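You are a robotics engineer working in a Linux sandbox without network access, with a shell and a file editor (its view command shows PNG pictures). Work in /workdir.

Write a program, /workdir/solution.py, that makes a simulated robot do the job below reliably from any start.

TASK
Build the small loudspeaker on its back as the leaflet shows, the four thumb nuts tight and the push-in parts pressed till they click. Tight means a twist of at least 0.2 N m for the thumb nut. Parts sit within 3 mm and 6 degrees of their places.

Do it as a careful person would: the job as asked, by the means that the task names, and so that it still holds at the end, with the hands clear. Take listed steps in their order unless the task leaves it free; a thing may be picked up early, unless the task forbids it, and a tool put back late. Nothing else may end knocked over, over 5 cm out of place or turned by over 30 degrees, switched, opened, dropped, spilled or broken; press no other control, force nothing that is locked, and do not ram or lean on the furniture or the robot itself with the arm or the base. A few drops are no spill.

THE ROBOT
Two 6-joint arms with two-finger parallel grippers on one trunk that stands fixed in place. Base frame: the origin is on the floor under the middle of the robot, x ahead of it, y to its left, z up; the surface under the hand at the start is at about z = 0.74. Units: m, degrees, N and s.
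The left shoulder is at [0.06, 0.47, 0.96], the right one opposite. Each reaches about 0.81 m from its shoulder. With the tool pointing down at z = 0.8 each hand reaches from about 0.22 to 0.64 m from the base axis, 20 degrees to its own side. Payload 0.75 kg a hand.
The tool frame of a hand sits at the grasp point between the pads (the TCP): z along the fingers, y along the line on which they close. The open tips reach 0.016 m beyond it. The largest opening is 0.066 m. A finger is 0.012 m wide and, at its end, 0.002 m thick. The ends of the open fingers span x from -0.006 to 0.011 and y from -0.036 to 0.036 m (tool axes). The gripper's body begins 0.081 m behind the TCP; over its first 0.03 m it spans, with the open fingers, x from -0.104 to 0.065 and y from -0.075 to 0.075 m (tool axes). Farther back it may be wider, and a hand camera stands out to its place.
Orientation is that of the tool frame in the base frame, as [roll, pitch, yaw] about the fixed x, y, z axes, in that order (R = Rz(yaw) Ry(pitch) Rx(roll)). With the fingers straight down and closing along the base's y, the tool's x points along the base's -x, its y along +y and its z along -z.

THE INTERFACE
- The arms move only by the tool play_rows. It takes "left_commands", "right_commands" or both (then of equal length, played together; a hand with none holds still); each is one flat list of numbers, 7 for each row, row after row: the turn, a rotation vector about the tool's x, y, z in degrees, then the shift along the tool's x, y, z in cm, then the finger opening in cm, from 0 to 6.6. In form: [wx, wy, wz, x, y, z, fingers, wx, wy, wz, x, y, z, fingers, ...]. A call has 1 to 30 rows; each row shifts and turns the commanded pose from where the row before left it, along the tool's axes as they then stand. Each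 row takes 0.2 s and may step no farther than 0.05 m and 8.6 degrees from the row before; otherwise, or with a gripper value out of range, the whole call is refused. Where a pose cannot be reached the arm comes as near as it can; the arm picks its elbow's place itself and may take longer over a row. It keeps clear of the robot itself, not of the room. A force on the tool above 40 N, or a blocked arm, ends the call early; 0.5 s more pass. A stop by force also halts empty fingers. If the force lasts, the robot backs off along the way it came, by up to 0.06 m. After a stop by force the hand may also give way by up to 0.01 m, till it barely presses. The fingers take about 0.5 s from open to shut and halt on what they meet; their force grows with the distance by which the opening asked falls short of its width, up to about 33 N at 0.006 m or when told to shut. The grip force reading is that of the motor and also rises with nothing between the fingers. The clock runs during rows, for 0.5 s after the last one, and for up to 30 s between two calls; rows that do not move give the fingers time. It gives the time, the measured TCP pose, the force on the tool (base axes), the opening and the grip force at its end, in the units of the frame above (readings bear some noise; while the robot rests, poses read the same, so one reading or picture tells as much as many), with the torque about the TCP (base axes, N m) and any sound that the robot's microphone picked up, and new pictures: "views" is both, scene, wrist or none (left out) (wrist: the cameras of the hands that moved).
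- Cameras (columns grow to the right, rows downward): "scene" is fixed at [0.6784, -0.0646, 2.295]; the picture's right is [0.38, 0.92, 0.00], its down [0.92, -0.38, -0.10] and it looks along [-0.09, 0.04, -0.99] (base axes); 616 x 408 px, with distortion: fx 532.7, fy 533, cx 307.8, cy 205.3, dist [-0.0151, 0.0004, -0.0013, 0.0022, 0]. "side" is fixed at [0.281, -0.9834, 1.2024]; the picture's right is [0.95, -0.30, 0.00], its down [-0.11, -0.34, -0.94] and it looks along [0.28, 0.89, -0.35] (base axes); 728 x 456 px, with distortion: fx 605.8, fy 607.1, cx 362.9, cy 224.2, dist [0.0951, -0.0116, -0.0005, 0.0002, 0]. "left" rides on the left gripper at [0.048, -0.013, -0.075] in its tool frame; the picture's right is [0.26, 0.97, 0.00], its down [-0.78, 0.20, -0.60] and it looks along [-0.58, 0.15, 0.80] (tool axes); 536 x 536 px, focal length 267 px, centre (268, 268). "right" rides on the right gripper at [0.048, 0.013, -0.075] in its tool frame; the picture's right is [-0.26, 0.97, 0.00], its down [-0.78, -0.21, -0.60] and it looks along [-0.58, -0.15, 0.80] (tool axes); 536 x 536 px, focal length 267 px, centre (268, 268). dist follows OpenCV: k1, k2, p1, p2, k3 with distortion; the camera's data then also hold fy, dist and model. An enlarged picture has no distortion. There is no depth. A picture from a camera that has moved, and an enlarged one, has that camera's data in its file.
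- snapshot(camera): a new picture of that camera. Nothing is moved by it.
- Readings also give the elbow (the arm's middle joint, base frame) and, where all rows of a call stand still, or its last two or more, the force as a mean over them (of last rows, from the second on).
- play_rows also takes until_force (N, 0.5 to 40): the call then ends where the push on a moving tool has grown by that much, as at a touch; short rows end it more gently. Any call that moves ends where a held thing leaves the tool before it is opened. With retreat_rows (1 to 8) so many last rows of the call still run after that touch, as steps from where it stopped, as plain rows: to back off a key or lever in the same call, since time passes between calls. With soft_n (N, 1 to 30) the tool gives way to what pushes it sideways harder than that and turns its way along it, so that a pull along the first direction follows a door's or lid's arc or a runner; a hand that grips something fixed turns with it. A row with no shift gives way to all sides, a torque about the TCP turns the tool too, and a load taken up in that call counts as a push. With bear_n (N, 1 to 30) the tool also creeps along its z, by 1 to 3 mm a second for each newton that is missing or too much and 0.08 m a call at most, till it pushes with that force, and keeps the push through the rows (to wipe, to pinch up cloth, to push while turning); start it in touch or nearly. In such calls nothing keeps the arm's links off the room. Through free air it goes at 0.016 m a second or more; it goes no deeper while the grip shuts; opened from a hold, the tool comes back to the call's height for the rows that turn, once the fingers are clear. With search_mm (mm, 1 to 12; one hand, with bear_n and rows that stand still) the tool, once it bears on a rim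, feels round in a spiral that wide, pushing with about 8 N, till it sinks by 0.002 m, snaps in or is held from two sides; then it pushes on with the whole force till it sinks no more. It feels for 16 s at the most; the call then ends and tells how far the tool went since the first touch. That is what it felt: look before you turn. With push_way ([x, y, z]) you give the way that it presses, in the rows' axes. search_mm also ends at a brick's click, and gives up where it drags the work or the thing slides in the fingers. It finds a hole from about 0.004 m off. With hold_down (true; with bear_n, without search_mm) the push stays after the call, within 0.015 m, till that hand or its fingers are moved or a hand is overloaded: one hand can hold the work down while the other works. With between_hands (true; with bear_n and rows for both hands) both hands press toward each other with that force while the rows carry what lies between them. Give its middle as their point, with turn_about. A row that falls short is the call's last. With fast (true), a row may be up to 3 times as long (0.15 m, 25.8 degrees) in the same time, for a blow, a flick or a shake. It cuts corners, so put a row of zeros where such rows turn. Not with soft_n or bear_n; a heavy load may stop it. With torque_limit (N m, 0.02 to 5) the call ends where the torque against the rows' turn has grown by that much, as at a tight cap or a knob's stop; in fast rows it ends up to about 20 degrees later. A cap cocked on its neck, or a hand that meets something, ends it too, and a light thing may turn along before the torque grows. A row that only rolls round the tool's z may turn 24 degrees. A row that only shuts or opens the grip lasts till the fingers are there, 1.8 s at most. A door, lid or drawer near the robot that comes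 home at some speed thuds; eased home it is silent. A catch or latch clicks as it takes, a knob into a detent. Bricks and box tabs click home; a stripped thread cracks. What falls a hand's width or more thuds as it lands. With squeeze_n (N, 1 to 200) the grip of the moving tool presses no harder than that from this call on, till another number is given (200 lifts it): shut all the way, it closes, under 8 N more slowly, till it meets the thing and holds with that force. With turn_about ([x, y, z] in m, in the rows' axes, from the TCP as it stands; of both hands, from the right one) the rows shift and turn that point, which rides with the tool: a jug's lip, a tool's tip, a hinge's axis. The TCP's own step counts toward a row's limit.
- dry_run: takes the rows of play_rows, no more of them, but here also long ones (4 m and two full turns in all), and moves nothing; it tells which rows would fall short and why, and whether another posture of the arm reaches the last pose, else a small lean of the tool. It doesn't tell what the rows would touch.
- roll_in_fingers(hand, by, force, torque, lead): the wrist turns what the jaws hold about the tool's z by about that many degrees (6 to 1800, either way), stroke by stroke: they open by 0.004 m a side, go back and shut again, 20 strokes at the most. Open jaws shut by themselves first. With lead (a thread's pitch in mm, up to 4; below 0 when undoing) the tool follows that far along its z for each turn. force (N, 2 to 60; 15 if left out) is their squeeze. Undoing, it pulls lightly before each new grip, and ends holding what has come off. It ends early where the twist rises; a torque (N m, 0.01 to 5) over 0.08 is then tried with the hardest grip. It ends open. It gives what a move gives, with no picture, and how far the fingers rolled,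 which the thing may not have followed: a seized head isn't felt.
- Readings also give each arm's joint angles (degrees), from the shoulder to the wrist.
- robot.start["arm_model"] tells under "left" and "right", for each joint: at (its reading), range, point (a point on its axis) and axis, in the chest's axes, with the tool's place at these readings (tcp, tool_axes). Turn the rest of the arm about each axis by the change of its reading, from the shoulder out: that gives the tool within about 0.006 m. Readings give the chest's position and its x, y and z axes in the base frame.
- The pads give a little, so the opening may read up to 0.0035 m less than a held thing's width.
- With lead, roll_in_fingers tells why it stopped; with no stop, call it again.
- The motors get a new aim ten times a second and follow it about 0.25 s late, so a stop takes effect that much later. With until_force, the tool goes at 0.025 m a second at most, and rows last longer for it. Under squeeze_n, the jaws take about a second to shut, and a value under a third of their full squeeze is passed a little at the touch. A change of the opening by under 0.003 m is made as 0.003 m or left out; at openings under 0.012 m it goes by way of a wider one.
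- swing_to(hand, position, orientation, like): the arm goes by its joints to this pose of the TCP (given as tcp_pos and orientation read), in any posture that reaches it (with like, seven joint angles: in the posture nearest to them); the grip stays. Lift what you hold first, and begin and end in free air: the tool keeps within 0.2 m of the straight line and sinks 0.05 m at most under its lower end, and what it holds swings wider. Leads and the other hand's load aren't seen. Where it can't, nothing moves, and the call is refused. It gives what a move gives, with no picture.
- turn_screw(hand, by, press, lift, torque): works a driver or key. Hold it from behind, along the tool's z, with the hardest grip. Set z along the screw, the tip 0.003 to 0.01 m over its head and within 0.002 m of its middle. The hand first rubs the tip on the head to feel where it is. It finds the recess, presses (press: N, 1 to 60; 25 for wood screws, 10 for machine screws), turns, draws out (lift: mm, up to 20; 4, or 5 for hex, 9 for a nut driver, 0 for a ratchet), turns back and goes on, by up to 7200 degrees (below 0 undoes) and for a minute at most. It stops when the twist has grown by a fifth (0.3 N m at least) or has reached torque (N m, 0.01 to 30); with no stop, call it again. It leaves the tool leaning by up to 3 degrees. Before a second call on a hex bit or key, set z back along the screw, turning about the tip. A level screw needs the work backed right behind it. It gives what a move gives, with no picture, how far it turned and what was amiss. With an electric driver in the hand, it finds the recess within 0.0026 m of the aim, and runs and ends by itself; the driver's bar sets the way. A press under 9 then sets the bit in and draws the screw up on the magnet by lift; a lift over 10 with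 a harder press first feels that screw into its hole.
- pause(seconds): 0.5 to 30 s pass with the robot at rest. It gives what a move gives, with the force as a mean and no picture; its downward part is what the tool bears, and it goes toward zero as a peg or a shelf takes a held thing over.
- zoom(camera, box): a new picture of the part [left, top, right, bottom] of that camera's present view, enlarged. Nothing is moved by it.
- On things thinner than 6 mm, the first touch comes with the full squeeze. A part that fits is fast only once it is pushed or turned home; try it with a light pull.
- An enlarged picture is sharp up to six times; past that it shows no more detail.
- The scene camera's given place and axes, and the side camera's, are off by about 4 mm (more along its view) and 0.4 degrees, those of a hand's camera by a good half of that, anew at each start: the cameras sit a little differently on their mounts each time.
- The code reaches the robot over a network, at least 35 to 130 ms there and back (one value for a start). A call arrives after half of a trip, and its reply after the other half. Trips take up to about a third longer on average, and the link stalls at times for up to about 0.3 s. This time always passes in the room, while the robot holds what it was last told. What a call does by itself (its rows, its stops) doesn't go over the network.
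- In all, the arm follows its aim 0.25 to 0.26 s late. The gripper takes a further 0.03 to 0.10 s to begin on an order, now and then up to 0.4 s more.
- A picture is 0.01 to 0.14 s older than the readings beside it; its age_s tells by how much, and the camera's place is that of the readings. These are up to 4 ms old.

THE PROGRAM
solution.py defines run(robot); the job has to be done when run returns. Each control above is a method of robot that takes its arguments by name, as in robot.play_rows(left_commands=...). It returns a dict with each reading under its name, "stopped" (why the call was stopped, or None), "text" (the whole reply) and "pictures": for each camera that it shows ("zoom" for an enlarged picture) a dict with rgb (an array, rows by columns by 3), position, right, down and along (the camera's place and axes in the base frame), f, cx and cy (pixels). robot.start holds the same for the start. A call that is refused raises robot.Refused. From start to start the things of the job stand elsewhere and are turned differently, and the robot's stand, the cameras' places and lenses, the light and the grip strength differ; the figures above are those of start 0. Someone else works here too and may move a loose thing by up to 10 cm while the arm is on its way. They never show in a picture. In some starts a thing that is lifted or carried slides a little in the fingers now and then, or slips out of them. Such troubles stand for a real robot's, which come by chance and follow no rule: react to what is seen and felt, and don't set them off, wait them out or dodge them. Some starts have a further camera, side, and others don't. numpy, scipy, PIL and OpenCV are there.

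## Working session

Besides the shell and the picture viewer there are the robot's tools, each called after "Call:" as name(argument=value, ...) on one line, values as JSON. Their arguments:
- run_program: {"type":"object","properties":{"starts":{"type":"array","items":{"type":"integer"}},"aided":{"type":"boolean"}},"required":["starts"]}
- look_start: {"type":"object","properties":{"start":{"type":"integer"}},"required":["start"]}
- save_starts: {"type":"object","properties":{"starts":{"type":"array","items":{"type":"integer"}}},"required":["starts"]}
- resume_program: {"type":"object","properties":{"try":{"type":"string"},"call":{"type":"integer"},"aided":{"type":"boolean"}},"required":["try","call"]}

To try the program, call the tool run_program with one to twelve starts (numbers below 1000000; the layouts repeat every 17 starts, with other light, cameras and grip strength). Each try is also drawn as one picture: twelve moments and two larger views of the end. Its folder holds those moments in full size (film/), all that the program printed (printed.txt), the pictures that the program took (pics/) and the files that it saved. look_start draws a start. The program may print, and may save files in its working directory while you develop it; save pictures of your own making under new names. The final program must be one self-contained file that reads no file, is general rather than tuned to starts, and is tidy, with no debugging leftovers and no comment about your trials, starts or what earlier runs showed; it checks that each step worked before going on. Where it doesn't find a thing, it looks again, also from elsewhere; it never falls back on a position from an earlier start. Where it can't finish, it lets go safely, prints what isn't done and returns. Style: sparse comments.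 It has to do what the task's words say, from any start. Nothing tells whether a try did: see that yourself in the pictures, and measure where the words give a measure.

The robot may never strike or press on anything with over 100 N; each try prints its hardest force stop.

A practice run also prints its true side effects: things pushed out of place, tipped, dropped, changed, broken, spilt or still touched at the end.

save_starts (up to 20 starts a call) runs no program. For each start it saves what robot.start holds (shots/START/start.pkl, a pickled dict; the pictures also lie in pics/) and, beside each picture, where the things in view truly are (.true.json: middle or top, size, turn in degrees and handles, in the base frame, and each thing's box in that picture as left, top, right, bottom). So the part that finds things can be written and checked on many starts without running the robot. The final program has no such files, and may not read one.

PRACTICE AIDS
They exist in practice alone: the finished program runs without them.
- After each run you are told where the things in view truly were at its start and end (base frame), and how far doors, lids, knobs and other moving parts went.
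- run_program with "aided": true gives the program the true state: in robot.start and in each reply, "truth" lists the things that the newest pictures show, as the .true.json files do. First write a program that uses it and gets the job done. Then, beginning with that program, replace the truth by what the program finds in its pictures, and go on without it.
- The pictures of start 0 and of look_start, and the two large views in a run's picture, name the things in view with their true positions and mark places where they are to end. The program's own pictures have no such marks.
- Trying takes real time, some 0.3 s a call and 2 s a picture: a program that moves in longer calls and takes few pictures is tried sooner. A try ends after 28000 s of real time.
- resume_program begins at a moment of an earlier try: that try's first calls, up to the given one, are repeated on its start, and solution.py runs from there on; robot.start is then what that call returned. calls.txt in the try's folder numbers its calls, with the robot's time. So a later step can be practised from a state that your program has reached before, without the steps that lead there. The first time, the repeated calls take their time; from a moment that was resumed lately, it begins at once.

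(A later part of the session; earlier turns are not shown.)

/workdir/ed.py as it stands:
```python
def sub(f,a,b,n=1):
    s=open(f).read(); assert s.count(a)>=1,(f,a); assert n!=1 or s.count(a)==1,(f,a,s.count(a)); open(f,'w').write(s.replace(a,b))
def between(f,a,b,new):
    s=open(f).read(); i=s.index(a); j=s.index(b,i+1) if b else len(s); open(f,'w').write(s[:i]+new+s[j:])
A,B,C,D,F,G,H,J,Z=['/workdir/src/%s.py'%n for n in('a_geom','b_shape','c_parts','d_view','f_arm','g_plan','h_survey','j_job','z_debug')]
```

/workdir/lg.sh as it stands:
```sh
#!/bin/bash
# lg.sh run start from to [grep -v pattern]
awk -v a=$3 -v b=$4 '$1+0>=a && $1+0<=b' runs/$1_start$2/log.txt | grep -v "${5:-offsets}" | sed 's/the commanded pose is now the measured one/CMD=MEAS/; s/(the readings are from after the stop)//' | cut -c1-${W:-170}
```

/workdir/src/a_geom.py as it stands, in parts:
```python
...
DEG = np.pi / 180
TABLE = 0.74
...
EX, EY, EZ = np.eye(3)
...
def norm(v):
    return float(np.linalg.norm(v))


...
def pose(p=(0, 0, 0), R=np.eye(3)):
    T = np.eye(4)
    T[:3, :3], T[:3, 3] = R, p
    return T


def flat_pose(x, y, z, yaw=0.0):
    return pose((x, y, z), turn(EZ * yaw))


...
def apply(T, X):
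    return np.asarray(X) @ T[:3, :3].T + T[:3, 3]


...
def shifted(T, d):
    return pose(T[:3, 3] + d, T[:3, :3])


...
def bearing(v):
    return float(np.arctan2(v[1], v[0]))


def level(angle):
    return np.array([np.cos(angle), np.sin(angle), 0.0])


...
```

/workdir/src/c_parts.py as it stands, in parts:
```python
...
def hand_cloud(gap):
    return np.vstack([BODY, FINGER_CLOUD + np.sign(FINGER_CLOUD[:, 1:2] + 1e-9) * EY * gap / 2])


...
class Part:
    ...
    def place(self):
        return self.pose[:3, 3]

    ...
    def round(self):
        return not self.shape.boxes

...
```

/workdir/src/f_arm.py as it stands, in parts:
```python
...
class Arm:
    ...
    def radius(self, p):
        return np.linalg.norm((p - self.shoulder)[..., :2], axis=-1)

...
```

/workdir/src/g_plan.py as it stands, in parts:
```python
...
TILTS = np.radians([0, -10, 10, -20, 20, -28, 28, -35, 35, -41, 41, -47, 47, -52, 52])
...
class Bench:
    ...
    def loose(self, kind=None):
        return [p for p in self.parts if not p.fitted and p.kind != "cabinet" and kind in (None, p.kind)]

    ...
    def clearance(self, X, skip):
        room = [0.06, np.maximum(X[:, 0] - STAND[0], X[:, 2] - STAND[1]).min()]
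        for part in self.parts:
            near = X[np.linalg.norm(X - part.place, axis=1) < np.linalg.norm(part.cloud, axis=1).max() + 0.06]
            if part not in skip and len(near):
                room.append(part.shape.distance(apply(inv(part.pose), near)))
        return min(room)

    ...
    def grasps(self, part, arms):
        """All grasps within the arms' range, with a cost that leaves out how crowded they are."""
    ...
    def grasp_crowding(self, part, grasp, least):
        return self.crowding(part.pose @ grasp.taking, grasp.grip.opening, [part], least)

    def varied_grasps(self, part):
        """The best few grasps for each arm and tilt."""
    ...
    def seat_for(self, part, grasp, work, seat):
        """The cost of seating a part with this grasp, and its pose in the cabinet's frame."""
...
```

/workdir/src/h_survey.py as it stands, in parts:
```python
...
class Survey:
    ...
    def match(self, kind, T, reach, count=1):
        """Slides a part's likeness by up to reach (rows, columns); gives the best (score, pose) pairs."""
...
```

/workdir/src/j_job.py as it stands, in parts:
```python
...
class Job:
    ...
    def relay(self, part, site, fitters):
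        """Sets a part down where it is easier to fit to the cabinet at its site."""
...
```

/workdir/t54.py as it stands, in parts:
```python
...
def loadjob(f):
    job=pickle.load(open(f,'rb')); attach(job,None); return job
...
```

```bash
cd /workdir && cat > t62.py <<'EOF'
exec(open('/workdir/t54.py').read().split("if __name__=='__main__':\n  ims")[0])
log=lambda *a:None
job=loadjob('runs/039_start156/ck_242.pkl'); B=job.bench
p=min(B.loose('nut'),key=lambda q:q.place[0]); print(p.place,job.cabinet.place)
for skip in ([p],[p,*B.loose()]):
    R=[]
    for g in B.grasps(p,job.arms):
        X=apply(p.pose@g.taking,hand_cloud(g.grip.opening)); R.append((B.clearance(X,skip),g))
    R.sort(key=lambda r:-r[0]); print(len(R))
    for c,g in R[:6]: T=p.pose@g.taking; print(round(c*1000,1),g.arm.side,round(g.tilt/DEG),g.grip.penalty,round(g.cost,1),T[:3,2],T[:3,1])
EOF
python3 t62.py; cat src/b_shape.py | sed -n 60,106p; sed -n 1,60p src/a_geom.py
```

```text
[ 0.216 -0.107  0.74 ] [0.298 0.052 0.74 ]
673
5.4 right 52 0.0 4.1 [-0.557  0.557 -0.616] [-0.707 -0.707 -0.   ]
5.2 right 47 0.0 4.0 [-0.517  0.517 -0.682] [-0.707 -0.707 -0.   ]
5.0 right 52 0.0 4.0 [-0.557  0.557 -0.616] [0.707 0.707 0.   ]
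4.8 right 47 0.0 3.8 [-0.517  0.517 -0.682] [0.707 0.707 0.   ]
4.6 right 41 0.0 3.7 [-0.464  0.464 -0.755] [0.707 0.707 0.   ]
2.9 right 41 0.0 3.8 [-0.464  0.464 -0.755] [-0.707 -0.707 -0.   ]
673
5.4 right 52 0.0 4.1 [-0.557  0.557 -0.616] [-0.707 -0.707 -0.   ]
5.2 right 47 0.0 4.0 [-0.517  0.517 -0.682] [-0.707 -0.707 -0.   ]
5.0 right 52 0.0 4.0 [-0.557  0.557 -0.616] [0.707 0.707 0.   ]
4.8 right 47 0.0 3.8 [-0.517  0.517 -0.682] [0.707 0.707 0.   ]
4.6 right 41 0.0 3.7 [-0.464  0.464 -0.755] [0.707 0.707 0.   ]
2.9 right 41 0.0 3.8 [-0.464  0.464 -0.755] [-0.707 -0.707 -0.   ]
                enter[inside, k], face[inside, k] = ((-qb + root) / qa)[inside], 0
            enter[(enter > leave) | (enter < 0)] = np.inf
            k = enter.argmin(1)
            depth, colour, normal = enter[n, k], B[k, 6:], -np.eye(3)[face[n, k]] * np.sign(rays)
        if self.cones:
            C = np.array(self.cones)
            slope = (C[:, 4] - C[:, 2]) / (C[:, 5] - C[:, 3])
            o, r, dr = eye[:2] - C[:, :2], C[:, 2] + slope * (eye[2] - C[:, 3]), rays[:, 2:] * slope
            qa, qb = (rays[:, :2] ** 2).sum(1)[:, None] - dr * dr, rays[:, :2] @ o.T - r * dr
            disc = qb * qb - qa * ((o * o).sum(1) - r * r)
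            t = (np.array([-1, 1])[:, None, None] * np.sqrt(np.abs(disc)) - qb) / qa
            along = (eye[2] + t * rays[:, 2:] - C[:, 3]) / (C[:, 5] - C[:, 3])
            t = np.where((disc > 0) & (along >= 0) & (along <= 1) & (t > 0), t, np.inf).min(0)
            k = t.argmin(1)
            hit = t[n, k] < depth
            k, t = k[hit], t[n, k][hit]
            out = unit(np.c_[unit(o[k] + t[:, None] * rays[hit, :2]), -slope[k]])
            depth[hit], colour[hit] = t, C[k, 6:]
            normal[hit] = -out * np.sign((out * rays[hit]).sum(1))[:, None]
        for planes in self.wedges:
            speed = rays @ planes[:, :3].T + 1e-12
            t = -(planes[:, :3] @ eye + planes[:, 3]) / speed
            enter, leave = np.where(speed < 0, t, -np.inf).max(1), np.where(speed < 0, np.inf, t).min(1)
            hit = (enter < leave) & (enter > 0) & (enter < depth)
            depth[hit], colour[hit], normal[hit] = enter[hit], BLACK, 0
        return depth, colour, normal

    def outline(self, eye, pitch):
        """Points and tangents on all edges and silhouettes; pitch(points) gives their spacing."""
        lines = list(self.lines)
        for x, y, r0, z0, r1, z1, *_ in self.cones:
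            to = eye[:2] - (x, y)
            cos = (r0 + (r1 - r0) / (z1 - z0) * (eye[2] - z0)) / (norm(to) + 1e-9)
            for side in (-1, 1) if abs(cos) < 1 else ():
                d = level(bearing(to) + side * np.arccos(cos))
                lines.append(np.r_[(x, y, z0) + r0 * d, (x, y, z1) + r1 * d])
        points, tangents = [], []
        for line in lines:
            a, b = line[:3], line[3:]
            n = int(norm(b - a) / pitch((a + b) / 2))
            points.append(a + (np.arange(n)[:, None] + 0.5) / max(n, 1) * (b - a))
            tangents.append(np.tile(unit(b - a), (n, 1)))
        for ring in self.rings:
            a = np.linspace(0, 2 * np.pi, max(8, int(2 * np.pi * ring[3] / pitch(ring[:3]))), endpoint=False)
            points.append(ring[:3] + ring[3] * np.c_[np.cos(a), np.sin(a), 0 * a])
            tangents.append(np.c_[-np.sin(a), np.cos(a), 0 * a])
        return np.vstack(points), np.vstack(tangents)
"""Builds the small loudspeaker: board, damping blocks, baffle, thumb nuts, drivers, vents, knob."""
import itertools
import re

import cv2
import numpy as np
from scipy.linalg import block_diag
from scipy.optimize import linprog
from scipy.spatial import ConvexHull
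from scipy.spatial.transform import Rotation

MM = 0.001
DEG = np.pi / 180
TABLE = 0.74
STAND = (0.19, 0.83)  # the front and the top of the robot's stand
EX, EY, EZ = np.eye(3)
DOWN = np.diag([-1.0, 1.0, -1.0])
HANDS = ("left", "right")


class Trouble(Exception):
    """A step did not work out."""


class Stopped(Trouble):
    """A move ended early."""


# ---------------------------------------------------------------- geometry

def norm(v):
    return float(np.linalg.norm(v))


def unit(v):
    return v / (np.linalg.norm(v, axis=-1, keepdims=True) + 1e-12)


def wrap(a, period=2 * np.pi):
    return (a + period / 2) % period - period / 2


def turn(v):
    return cv2.Rodrigues(np.asarray(v, float))[0]


def turn_of(R):
    return Rotation.from_matrix(R).as_rotvec()


def pose(p=(0, 0, 0), R=np.eye(3)):
    T = np.eye(4)
    T[:3, :3], T[:3, 3] = R, p
    return T


def flat_pose(x, y, z, yaw=0.0):
    return pose((x, y, z), turn(EZ * yaw))
```

```bash
cd /workdir && python3 - <<'EOF'
from ed import *
between(G, '''        """The best few grasps for each arm and tilt."""''', "    def seat_for(", '''        """The best few grasps for each arm and tilt."""
        every, chosen = sorted(self.grasps(part, self.arms), key=lambda g: g.cost), []
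        for arm, tilt in itertools.product(self.arms, set(np.abs(TILTS))):
            nested = part.seat is not None and tilt == 0  # the fingertips may have to touch what it has fallen on
            free = []
            for k, grasp in enumerate(g for g in every if g.arm is arm and abs(g.tilt) == tilt):
                if k >= (96 if nested else 24) and len(free) > 3:
                    break
                grasp.cost += self.grasp_crowding(part, grasp, -0.008 if nested else 0.002)
                free += [grasp] * bool(grasp.cost < np.inf)
            chosen += sorted(free, key=lambda g: g.cost)[:4]
        return chosen

''')
EOF
cat > t63.py <<'EOF'
"""Monte Carlo: a part is moved by 5-10 cm; is there still a grasp?"""
exec(open('/workdir/t54.py').read().split("if __name__=='__main__':\n  ims")[0])
log=lambda *a:None
import re
from multiprocessing import Pool
cv2.setNumThreads(1)
def cases(d):
    out=[]; L=open(d+'/log.txt').read().splitlines(); ck=None
    for l in L:
        if 'CHECKPOINT' in l: ck=int(l.split()[0])
        m=re.match(r'\d+ (RELAY|INSTALL) (\w+) .*?\[([^\]]*)\]',l)
        if m and ck is not None:
            T=re.findall(r'\[([^\]]*)\]',l); out.append((d,ck,m[2],np.array(m[3].split(),float),np.array(T[1].split(),float) if m[1]=='RELAY' else EZ))
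    return out
def gap(B,p):
    X=np.float32(p.footprint); g=1
    for q in B.parts:
        if q is not p:
            F=np.float32(q.footprint)
            g=min(g,min(-cv2.pointPolygonTest(F,x.tolist(),True) for x in X),min(-cv2.pointPolygonTest(X,x.tolist(),True) for x in F))
    return g
def one(a):
    k,(d,ck,kind,place,axis)=a; rng=np.random.default_rng(k)
    job=loadjob(f'{d}/ck_{ck}.pkl'); B=job.bench
    if not B.loose(kind): return
    p=min(B.loose(kind),key=lambda q:norm(q.place-place))
    if norm(p.place-place)>.01:
        if axis[2]<.9: return
        p.pose=flat_pose(*place[:2],TABLE,bearing(p.pose[:3,0]))
    T0=p.pose
    for _ in range(30):
        p.pose=shifted(T0,level(rng.uniform(0,7))*rng.uniform(.05,.1)); F=p.footprint
        if F[:,0].min()>.2 and gap(B,p)>.012 and min(a.radius(p.middle) for a in job.arms)<.735 and -.56<F[:,1].min() and F[:,1].max()<.62: break
    else: return
    t=time.time(); G=B.varied_grasps(p); best=min([g.cost for g in G],default=np.inf)
    if best==np.inf or FULL and best>3 and B.relay(p,job.arms) is None:
        keep=B.parts; B.parts=[q for q in keep if q is p or q not in B.loose()]
        alone=len(B.varied_grasps(p)); B.parts=keep
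        return k,kind,False,d[5:],ck,p.place.round(3),round(p.pose[2,2],1),'gap',round(gap(B,p),3),'r',round(min(a.radius(p.middle) for a in job.arms),3),'n',len(B.grasps(p,job.arms)),len(G),'alone',alone,[q.kind for q in B.parts if q is not p and norm(q.place-p.place)<.1+.12*(q.kind in('cabinet','baffle'))]
    return k,kind,True,best
FULL=False
if __name__=='__main__':
    C=[c for d in sorted(glob.glob('runs/03[89]*')) for c in cases(d) if c[2]!='baffle']
    R=[r for r in Pool(2).map(one,list(enumerate(C*int(sys.argv[1]))),8) if r]
    print(len(C),len(R),'fail',sum(not r[2] for r in R),'cost>6',sum(r[2] and r[3]>6 for r in R))
    for r in R:
        if not r[2]: print(*r)
EOF
time python3 t63.py 2
```

```text
490 950 fail 1 cost>6 0
218 vent False 038_start150 515 [0.775 0.378 0.753] 0.1 gap 0.439 r 0.732 n 0 0 alone 0 []
real	2m7.426s
user	4m10.662s
sys	0m0.465s
```

```bash
cd /workdir && W=150 ./lg.sh 039 161 570 600 "offsets\|cand\|rise\|swing\|found\|tumbled" | sed 's/stops so far.*//' | head -90
```

```text
570 fit 227 knob q 0.8 n 66 [0.1 0.2 -0.3] [0.7 -0.0 -0.0]
570 hold knob [ 2.  -0.1 22. ] [ 0.011 -0.001 -1.   ]
570 fit 228 baffle q 0.91 n 138 [-1.1 0.3 0.3] [0.1 0.0 -0.0]
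570 MISS knob [1.8 -0.5 0.9] [0.0 -0.1 0.1]
570 TRUTH knob [0.295, -0.062, 0.852] -6.0 1 [0.843, 0.862]
571 call r 993.9 [287.7 -46.8 863.3] 15.4 [0.5, 1.8, 4.9] -0.05 -32.0
571 descend miss [-1.3 -0.8 -1.1] [0.1 -0.2 -0.1] lead [-0.1 -0.2 -0.2 -0.1 -0.1  0.1]
572 fit 229 knob q 0.8 n 66 [0.2 0.2 -0.3] [0.7 -0.0 -0.0]
572 hold knob [ 2.  -0.1 22. ] [ 0.012 -0.001 -1.   ]
572 fit 230 baffle q 0.94 n 130 [-0.5 0.2 0.2] [0.1 0.0 0.0]
572 MISS knob [-1.4 -0.8 -1.0] [0.1 -0.2 -0.2]
572 TRUTH knob [0.291, -0.063, 0.851] -6.0 1 [0.841, 0.86]
573 call r 996.3 [288.6 -44.6 864.1] 15.4 [0.4, 2.1, 3.6] -0.06 -32.2
573 descend miss [-0.5 1.4 -0.2] [0.1 -0.1 -0.0] lead [-0.1 -0.3 -0.1 -0.1 -0.1  0. ]
574 fit 231 knob q 0.77 n 66 [0.2 0.2 -0.4] [0.7 -0.0 -0.0]
574 hold knob [ 2.  -0.1 22.1] [ 0.011 -0.001 -1.   ]
574 fit 232 baffle q 0.91 n 143 [-0.2 0.0 0.0] [0.1 0.0 0.0]
574 MISS knob [-0.7 1.7 -0.1] [0.0 -0.1 -0.1]
574 TRUTH knob [0.292, -0.06, 0.851] -6.0 1 [0.842, 0.861]
575 call r 998.8 [290.1 -47.  864.6] 15.4 [0.9, 1.7, 4.2] -0.04 -32.5
575 descend miss [0.7 -0.8 0.4] [0.2 -0.1 -0.1] lead [-0.1 -0.2 -0.2 -0.1  0.   0. ]
576 fit 233 knob q 0.77 n 66 [0.2 0.2 -0.3] [0.7 -0.0 -0.0]
576 hold knob [ 2.  -0.1 22.1] [ 0.012 -0.001 -1.   ]
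576 fit 234 baffle q 0.94 n 135 [-0.3 0.1 0.4] [0.1 0.0 -0.0]
576 MISS knob [0.9 -0.8 -0.0] [0.2 -0.1 -0.0]
576 TRUTH knob [0.294, -0.063, 0.852] -6.0 1 [0.842, 0.861]
577 call r 1000.3 [290.1 -47.  857.5] 15.4 [1.8, 5.3, 16.0] -0.06 -32.5
577 FED knob 7.692 limit 6.3
578 call r 1001.3 [290.2 -46.8 857.5] 15.4 [1.0, 4.1, 16.4] -0.03 -32.5
579 call r 1006.3 [291.  -45.7 857.6] 15.4 [-1.4, -2.5, 10.7] 0.06 -32.2
579 WIGGLED knob 7.645
580 call r 1007.2 [291.  -45.7 857.6] 15.4 [2.2, 5.4, 16.2] -0.03 -32.3
581 call r 1012.2 [292.3 -45.  856.9] 15.1 [-1.6, -2.9, 9.1] -0.01 -32.0
581 WIGGLED knob 6.812
582 call r 1029.0 [292.5 -46.1 855. ] 14.6 [-6.6, -13.1, 14.3] -0.01 -33.7 the right tool went since the first touch: [-0.0001, -0.001, -0.0016]
583 call r 1029.8 [292.5 -46.1 855.1] 14.6 [-1.4, -1.6, 9.3] 0.0 -33.6
583 SEARCHED knob 5.286
584 call r 1030.8 [292.5 -46.  855. ] 14.6 [2.3, 5.5, 17.3] -0.03 -33.6
584 SUNK 5.156
585 call r 1033.8 [292.5 -45.8 855.1] 14.6 [4.1, 7.0, 18.8] -0.04 -33.6
586 call r 1034.6 [292.5 -45.9 855.1] 14.6 [-0.7, -1.3, 9.0] 0.03 -33.6
586 PRESSED 14 5.186
587 call r 1037.6 [291.5 -45.3 843.2] 13.7 [2.5, 6.4, 34.9] -0.08 -33.4
588 call r 1038.4 [291.6 -45.5 843.5] 13.7 [-0.2, -0.7, 9.6] 0.01 -33.3
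588 PRESSED 28 -6.874
589 call r 1039.4 [291.7 -45.8 842. ] 36.7 [-0.1, 0.9, 6.7] 0.0 -33.3
590 call r 1040.6 [292.3 -45.3 870.4] 36.7 [-1.2, -0.6, -7.1] 0.02 -33.6
591 call r 1041.6 [292.4 -45.3 872.1] 0.0 [-0.3, -0.4, -6.4] 0.03 -33.6
592 call r 1042.7 [293.2 -44.3 891. ] 0.0 [0.4, 0.8, -6.5] 0.04 -33.6
593 call r 1043.9 [291.9 -48.6 895.3] 0.0 [-5.9, -11.6, -1.1] 0.0 -0.1
594 call r 1045.7 [294.5 -44.9 881.6] 0.0 [0.5, 1.8, 4.6] -0.05 0.1
594 descend miss [0.2 0.8 0.4] [-0.0 -0.1 -0.0] lead [-0.1 -0.3  0.  -0.  -0.1 -0.1]
595 fit 235 baffle q 0.93 n 75 [-0.1 -0.4 0.0] [-0.0 -0.0 -0.1]
596 call r 1047.9 [294.4 -45.5 860.9] 0.0 [1.1, 2.5, 4.8] -0.08 0.1
596 descend miss [0.3 0.4 0.0] [-0.1 -0.0 0.1] lead [-0.2 -0.4  0.2  0.  -0.2  0. ]
597 call r 1051.7 [294.6 -49.3 844.8] 0.0 [-0.4, 0.4, 35.7] -0.06 0.2
598 call r 1052.5 [294.6 -49.6 845. ] 0.0 [-0.9, -1.7, 10.8] -0.01 0.2
598 TOP PRESSED -10.459
599 call r 1053.7 [294.  -50.4 880.3] 0.0 [-1.9, 0.1, -6.7] 0.04 -0.2
599 NO CLICK
600 call r 1054.5 [294.3 -50.5 881. ] 0.0 [0.2, 0.2, -6.8] 0.01 -0.2
```

```bash
cd /workdir && W=150 ./lg.sh 039 162 432 456 "offsets\|cand\|rise\|swing\|found\|tumbled" | sed 's/stops so far.*//' | head -90
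```

```text
432 fit 176 tweeter q 0.57 n 207 [-0.0 -0.2 -0.3] [0.3 -0.1 0.0]
432 fit 177 tweeter q 0.57 n 210 [0.5 1.7 1.1] [4.1 -1.8 -0.2]
432 fit 178 tweeter q 0.78 n 183 [-0.9 -6.0 -0.7] [-4.7 4.2 -1.3]
432 SLID [-0.9 -6.0 -5.7] [-4.7 4.2 -1.3]
432 hold tweeter [-2.9 -0.9 44. ] [ 0.085  0.072 -0.994]
432 fit 179 baffle q 0.89 n 299 [0.3 -0.6 0.2] [-0.0 0.0 0.1]
432 MISS tweeter [2.1 -7.2 37.3] [-5.2 3.3 -1.0]
432 TRUTH tweeter [0.301, 0.078, 0.886] 150.0 1 [0.869, 0.902]
433 call l 798.3 [296.7  78.7 874.7] 48.6 [1.8, -2.2, 4.4] -0.04 -27.9
433 descend miss [0.9 -1.0 1.3] [0.1 0.2 0.1] lead [-0.1 -0.3  0.3 -0.1 -0.6 -0.2]
434 fit 180 tweeter q 0.82 n 184 [-0.4 0.6 0.2] [0.5 0.6 0.0]
434 hold tweeter [-2.3 -1.2 43.8] [ 0.076  0.082 -0.994]
434 fit 181 baffle q 0.85 n 311 [-0.1 -0.1 0.3] [0.0 -0.0 0.0]
434 MISS tweeter [0.7 -0.5 1.3] [0.5 0.8 0.1]
434 TRUTH tweeter [0.299, 0.083, 0.85] 151.0 6 [0.831, 0.869]
435 call l 800.7 [293.2  80.1 870. ] 48.6 [2.6, -3.0, 3.3] 0.0 -27.1
435 descend miss [-2.2 0.5 -3.3] [0.1 0.1 0.0] lead [ 0.  -0.4 -0.  -0.1 -0.3 -0.1]
436 fit 182 tweeter q 0.81 n 183 [-0.4 0.7 0.3] [0.7 0.6 0.1]
436 hold tweeter [-2.2 -1.2 43.7] [ 0.072  0.082 -0.994]
436 fit 183 baffle q 0.88 n 261 [-0.2 -0.0 0.0] [0.0 -0.0 -0.0]
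436 MISS tweeter [-2.2 0.7 -3.0] [0.3 0.2 0.1]
436 TRUTH tweeter [0.296, 0.084, 0.846] 151.0 6 [0.827, 0.865]
437 call l 803.1 [295.8  79.3 873.9] 48.6 [2.8, -2.2, 4.9] -0.01 -27.6
437 descend miss [0.6 -0.4 0.9] [-0.2 -0.0 -0.0] lead [-0.  -0.4  0.  -0.  -0.3 -0.1]
438 fit 184 tweeter q 0.82 n 184 [-0.3 0.7 0.2] [0.7 0.6 0.0]
438 hold tweeter [-2.2 -1.2 43.8] [ 0.073  0.082 -0.994]
438 fit 185 baffle q 0.85 n 309 [-0.2 0.0 0.2] [-0.0 -0.0 0.0]
438 MISS tweeter [0.6 -0.6 0.7] [-0.2 -0.0 -0.1]
438 TRUTH tweeter [0.298, 0.083, 0.849] 151.0 6 [0.83, 0.868]
439 call l 804.6 [295.6  79.3 864.2] 48.6 [1.6, -3.8, 5.2] 0.05 -27.5
439 FED tweeter 17.554 limit 18.0
440 call l 806.1 [294.7  73.  858.9] 48.3 [2.3, -9.5, 17.5] -0.03 -26.9
440 SUNK 12.325
441 call l 809.1 [294.6  72.  856.8] 48.3 [3.3, -12.0, 16.7] -0.03 -26.8
442 call l 809.9 [294.5  71.8 856.8] 48.3 [0.1, -0.2, 6.1] 0.0 -26.8
442 PRESSED 14 10.25
443 call l 812.9 [295.3  71.1 849.1] 48.3 [1.9, -6.0, 30.8] 0.08 -26.1
444 call l 813.7 [295.2  71.  849.1] 48.3 [-2.7, 1.9, 10.6] -0.01 -26.1
444 PRESSED 28 2.77
445 call l 815.5 [295.   71.1 849.2] 66.0 [1.9, -4.1, 1.0] 0.0 -26.0
446 call l 816.7 [295.3  71.4 871.3] 66.0 [0.0, 0.7, -8.0] -0.03 -26.2
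447 call l 817.9 [294.8  70.6 872.7] 42.2 [-0.8, -0.5, -6.4] -0.05 -26.3
448 call l 818.9 [294.7  70.9 887.2] 42.2 [-0.6, 0.6, -7.2] -0.04 -26.5
449 call l 820.0 [297.6  71.3 893.4] 42.2 [-7.7, 13.6, -1.1] -0.03 -0.5
450 call l 821.8 [301.4  68.5 879.9] 42.2 [2.2, -3.2, 4.3] -0.05 0.1
450 descend miss [1.8 0.3 1.5] [-0.2 -0.3 0.2] lead [-0.1 -0.2  0.  -0.2 -0.2 -0. ]
451 fit 186 baffle q 0.8 n 314 [0.0 -0.0 0.3] [0.0 0.0 -0.0]
452 call l 824.0 [303.2  69.3 861.1] 42.5 [4.1, -1.5, 5.7] -0.01 -0.3
452 descend miss [3.3 1.2 2.6] [-0.3 -0.5 0.1] lead [-0.4  0.1 -0.1 -0.4 -0.1 -0.1]
453 call l 827.7 [303.   67.8 856.9] 43.2 [6.6, -4.4, 37.6] -0.2 -0.6
454 call l 828.7 [302.8  67.8 857. ] 43.2 [-0.7, 1.9, 10.5] -0.08 -0.7
454 TOP PRESSED 4.694
455 call l 829.9 [302.8  68.8 889.3] 42.2 [-1.0, 1.1, -7.7] 0.05 -0.7
455 NO CLICK
456 call l 830.7 [302.8  69.  889.9] 42.2 [-1.1, 0.8, -7.0] 0.0 -0.7
```

```bash
cd /workdir && cat crop.py | head -40; W=150 ./lg.sh 039 162 420 432 "offsets\|cand\|rise\|swing\|found\|tumbled\| call " | head -30; python3 crop.py runs/039_start162 4 330 429:0 432:0 432:2 438:0
```

```text
"""crop.py rundir cols size call[:raw] ...: crops round the fitted non-anchor part, raw beside overlay"""
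exec(open('/workdir/dev.py').read())
log_fit=lambda *a:None
def getfit(d,c,k=0):
    F=[f for f in pickle.load(open(d+'/fits.pkl','rb')) if f['call']==c][k]
    fn=[f for f in glob.glob(d+'/pics/*.json') if 'true' not in f and (lambda j:np.allclose(j['position'],F['key'][0]) and j['age_s']==F['key'][1] and j['cx']==F['key'][2])(json.load(open(f)))][-1][:-4]+'png'
    v=View(loadpic(fn),F['camera'])
    if F['gap'] is not None: v.fingers=[(fingers_shape(F['gap']),F['tool'])]
    return v,F
if __name__=='__main__':
    d=sys.argv[1]; ims=[]; size=int(sys.argv[3])
    for a in sys.argv[4:]:
        c,k=(a+':0').split(':')[:2]; v,F=getfit(d,int(c),int(k)); sh=SHAPES[F['kind']]
        uv=np.clip(v.project(apply(F["pose"],CLOUDS[F["kind"]]))[0],0,v.size); c0=(uv.min(0)+uv.max(0))/2; w=min(np.ptp(uv,axis=0).max()*.7,268); s=size/2/w
        im=cv2.warpAffine((255*(v.rgb[:,:,::-1]/255)**.7).astype(np.uint8),np.array([[s,0,size/2-s*c0[0]],[0,s,size/2-s*c0[1]]]),(size,size),flags=cv2.INTER_CUBIC); ims.append(im.copy())
        P,nn,st=v.edges(sh,F['pose'],[(SHAPES[k],T) for k,T in F['others']]); u=v.project(apply(F['pose'],P))[0]; pl,di=v.candidates(u,nn,st,3,.7); ok=((np.abs(pl)<1.2)*di).max(1)>.2
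        for p,o in zip((u-c0)*s+size/2,ok): cv2.circle(im,tuple(int(x) for x in p*16),20,(0,255,0) if o else (255,0,255),-1,cv2.LINE_AA,4)
        ims.append(im)
    sheet(ims,int(sys.argv[2]))
421 fit 170 baffle q 0.83 n 187 [-1.6 -1.3 -0.0] [-0.0 0.1 -0.2]
421 fit 171 nut q 0.85 n 65 [0.3 1.0 -1.0] [-1.0 0.2 0.0]
421 SEATED nut 0.846 [0.3 1.1 -1.0] [-1.0 0.2 0.0] []
421 TRUTH nut [0.363, 0.136, 0.831] 110.0 0 [0.824, 0.838]
421 TRUTH cabinet [0.297, 0.023, 0.785] 89.0 0 [0.74, 0.831]
421 CHECKPOINT tweeter
421 INSTALL tweeter left [0.644 0.46  0.74 ]
424 descend miss [-0.2 -0.5 -2.3] [0.2 0.4 -0.2] lead [-0.1 -0.6  0.6 -0.3 -0.6 -0.2]
425 fit 172 tweeter q 0.81 n 135 [-3.9 -0.8 2.0] [-0.0 0.1 -0.0]
425 TRUTH tweeter [0.64, 0.46, 0.756] 1.0 0 [0.74, 0.772]
426 descend miss [-1.5 -0.7 0.2] [-0.1 -0.1 0.1] lead [-0.  -0.1 -0.4 -0.2  0.  -0.1]
427 GRIP tweeter gap 48.6 width 50.0
429 fit 173 tweeter q 0.73 n 188 [0.4 0.2 -0.3] [0.2 -0.8 0.0]
429 fit 174 tweeter q 0.72 n 192 [1.1 0.1 -0.2] [-0.7 -3.6 0.2]
429 fit 175 tweeter q 0.71 n 180 [0.5 0.9 4.0] [0.6 -3.3 0.1]
429 hold tweeter [ 3.  -0.4 38.5] [-0.002  0.011 -1.   ]
432 fit 176 tweeter q 0.57 n 207 [-0.0 -0.2 -0.3] [0.3 -0.1 0.0]
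432 fit 177 tweeter q 0.57 n 210 [0.5 1.7 1.1] [4.1 -1.8 -0.2]
432 fit 178 tweeter q 0.78 n 183 [-0.9 -6.0 -0.7] [-4.7 4.2 -1.3]
432 SLID [-0.9 -6.0 -5.7] [-4.7 4.2 -1.3]
432 hold tweeter [-2.9 -0.9 44. ] [ 0.085  0.072 -0.994]
432 fit 179 baffle q 0.89 n 299 [0.3 -0.6 0.2] [-0.0 0.0 0.1]
432 MISS tweeter [2.1 -7.2 37.3] [-5.2 3.3 -1.0]
432 TRUTH tweeter [0.301, 0.078, 0.886] 150.0 1 [0.869, 0.902]
```

View /tmp/m.png

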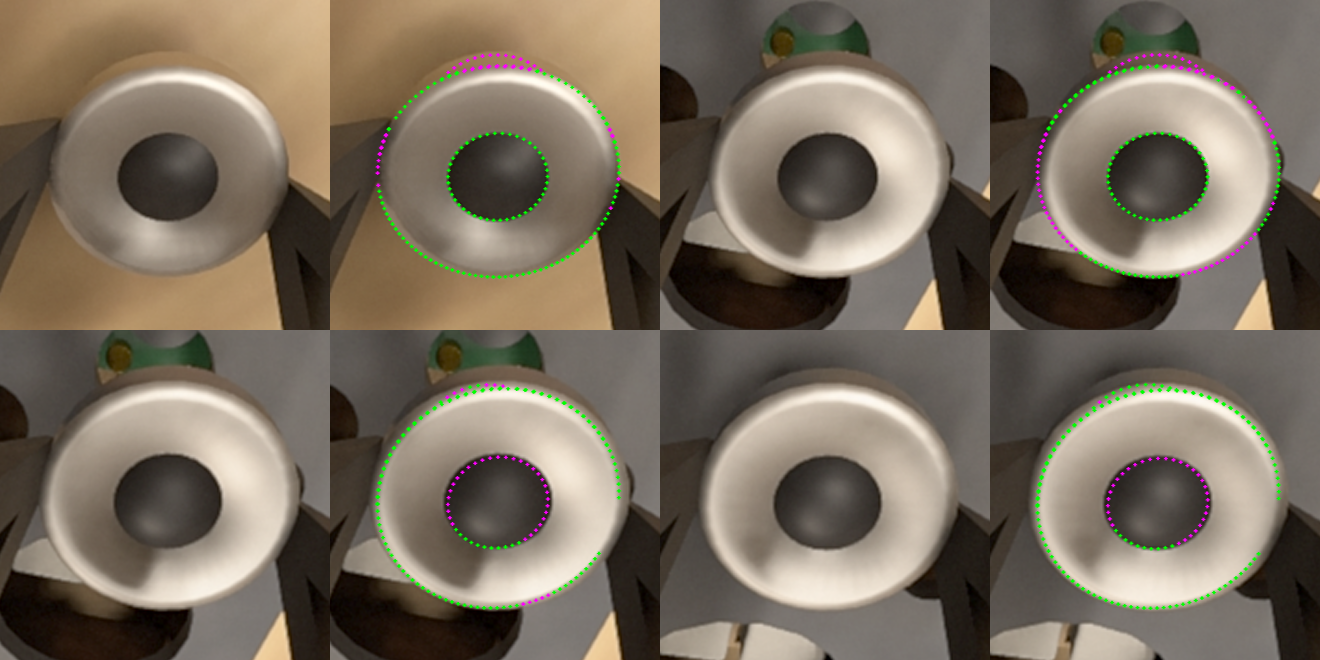

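```bash
cd /workdir; ls; wc -l src/*.py
```

```text
build.py
crop.py
dev.py
dev_models.py
ed.py
lg.sh
lib0.py
mont.py
p1.py
p2.py
p3.py
p4.py
p5.py
pics
runs
shots
showfits.py
sim_plan.py
smoke.py
solution.py
src
src_old1
src_old2
src_old3
src_old4
src_old5
src_old6
src_old7
src_old8
start0
t1.py
t10.py
t11.py
t12.py
t13.py
t2.py
t20.py
t21.py
t22.py
t23.py
t24.py
t25.py
t26.py
t27.py
t28.py
t3.py
t30.py
t31.py
t32.py
t33.py
t34.py
t35.py
t36.py
t37.py
t38.py
t39.py
t4.py
t40.py
t41.py
t42.py
t43.py
t44.py
t45.py
t46.py
t47.py
t48.py
t49.py
t5.py
t50.py
t51.py
t52.py
t53.py
t54.py
t55.py
t56.py
t57.py
t58.py
t59.py
t6.py
t60.py
t61.py
t62.py
t63.py
t7.py
t8.py
t9.py
t_survey.py
tr.sh
x0.py
x1.py
x2.py
x3.py
x4.py
x5.py
x6.py
x7.py
x8.py
xd.py
xs.py
   117 src/a_geom.py
   106 src/b_shape.py
   196 src/c_parts.py
   181 src/d_view.py
    33 src/e_kin.py
   288 src/f_arm.py
   308 src/g_plan.py
   216 src/h_survey.py
   655 src/j_job.py
    76 src/z_debug.py
  2176 total
```

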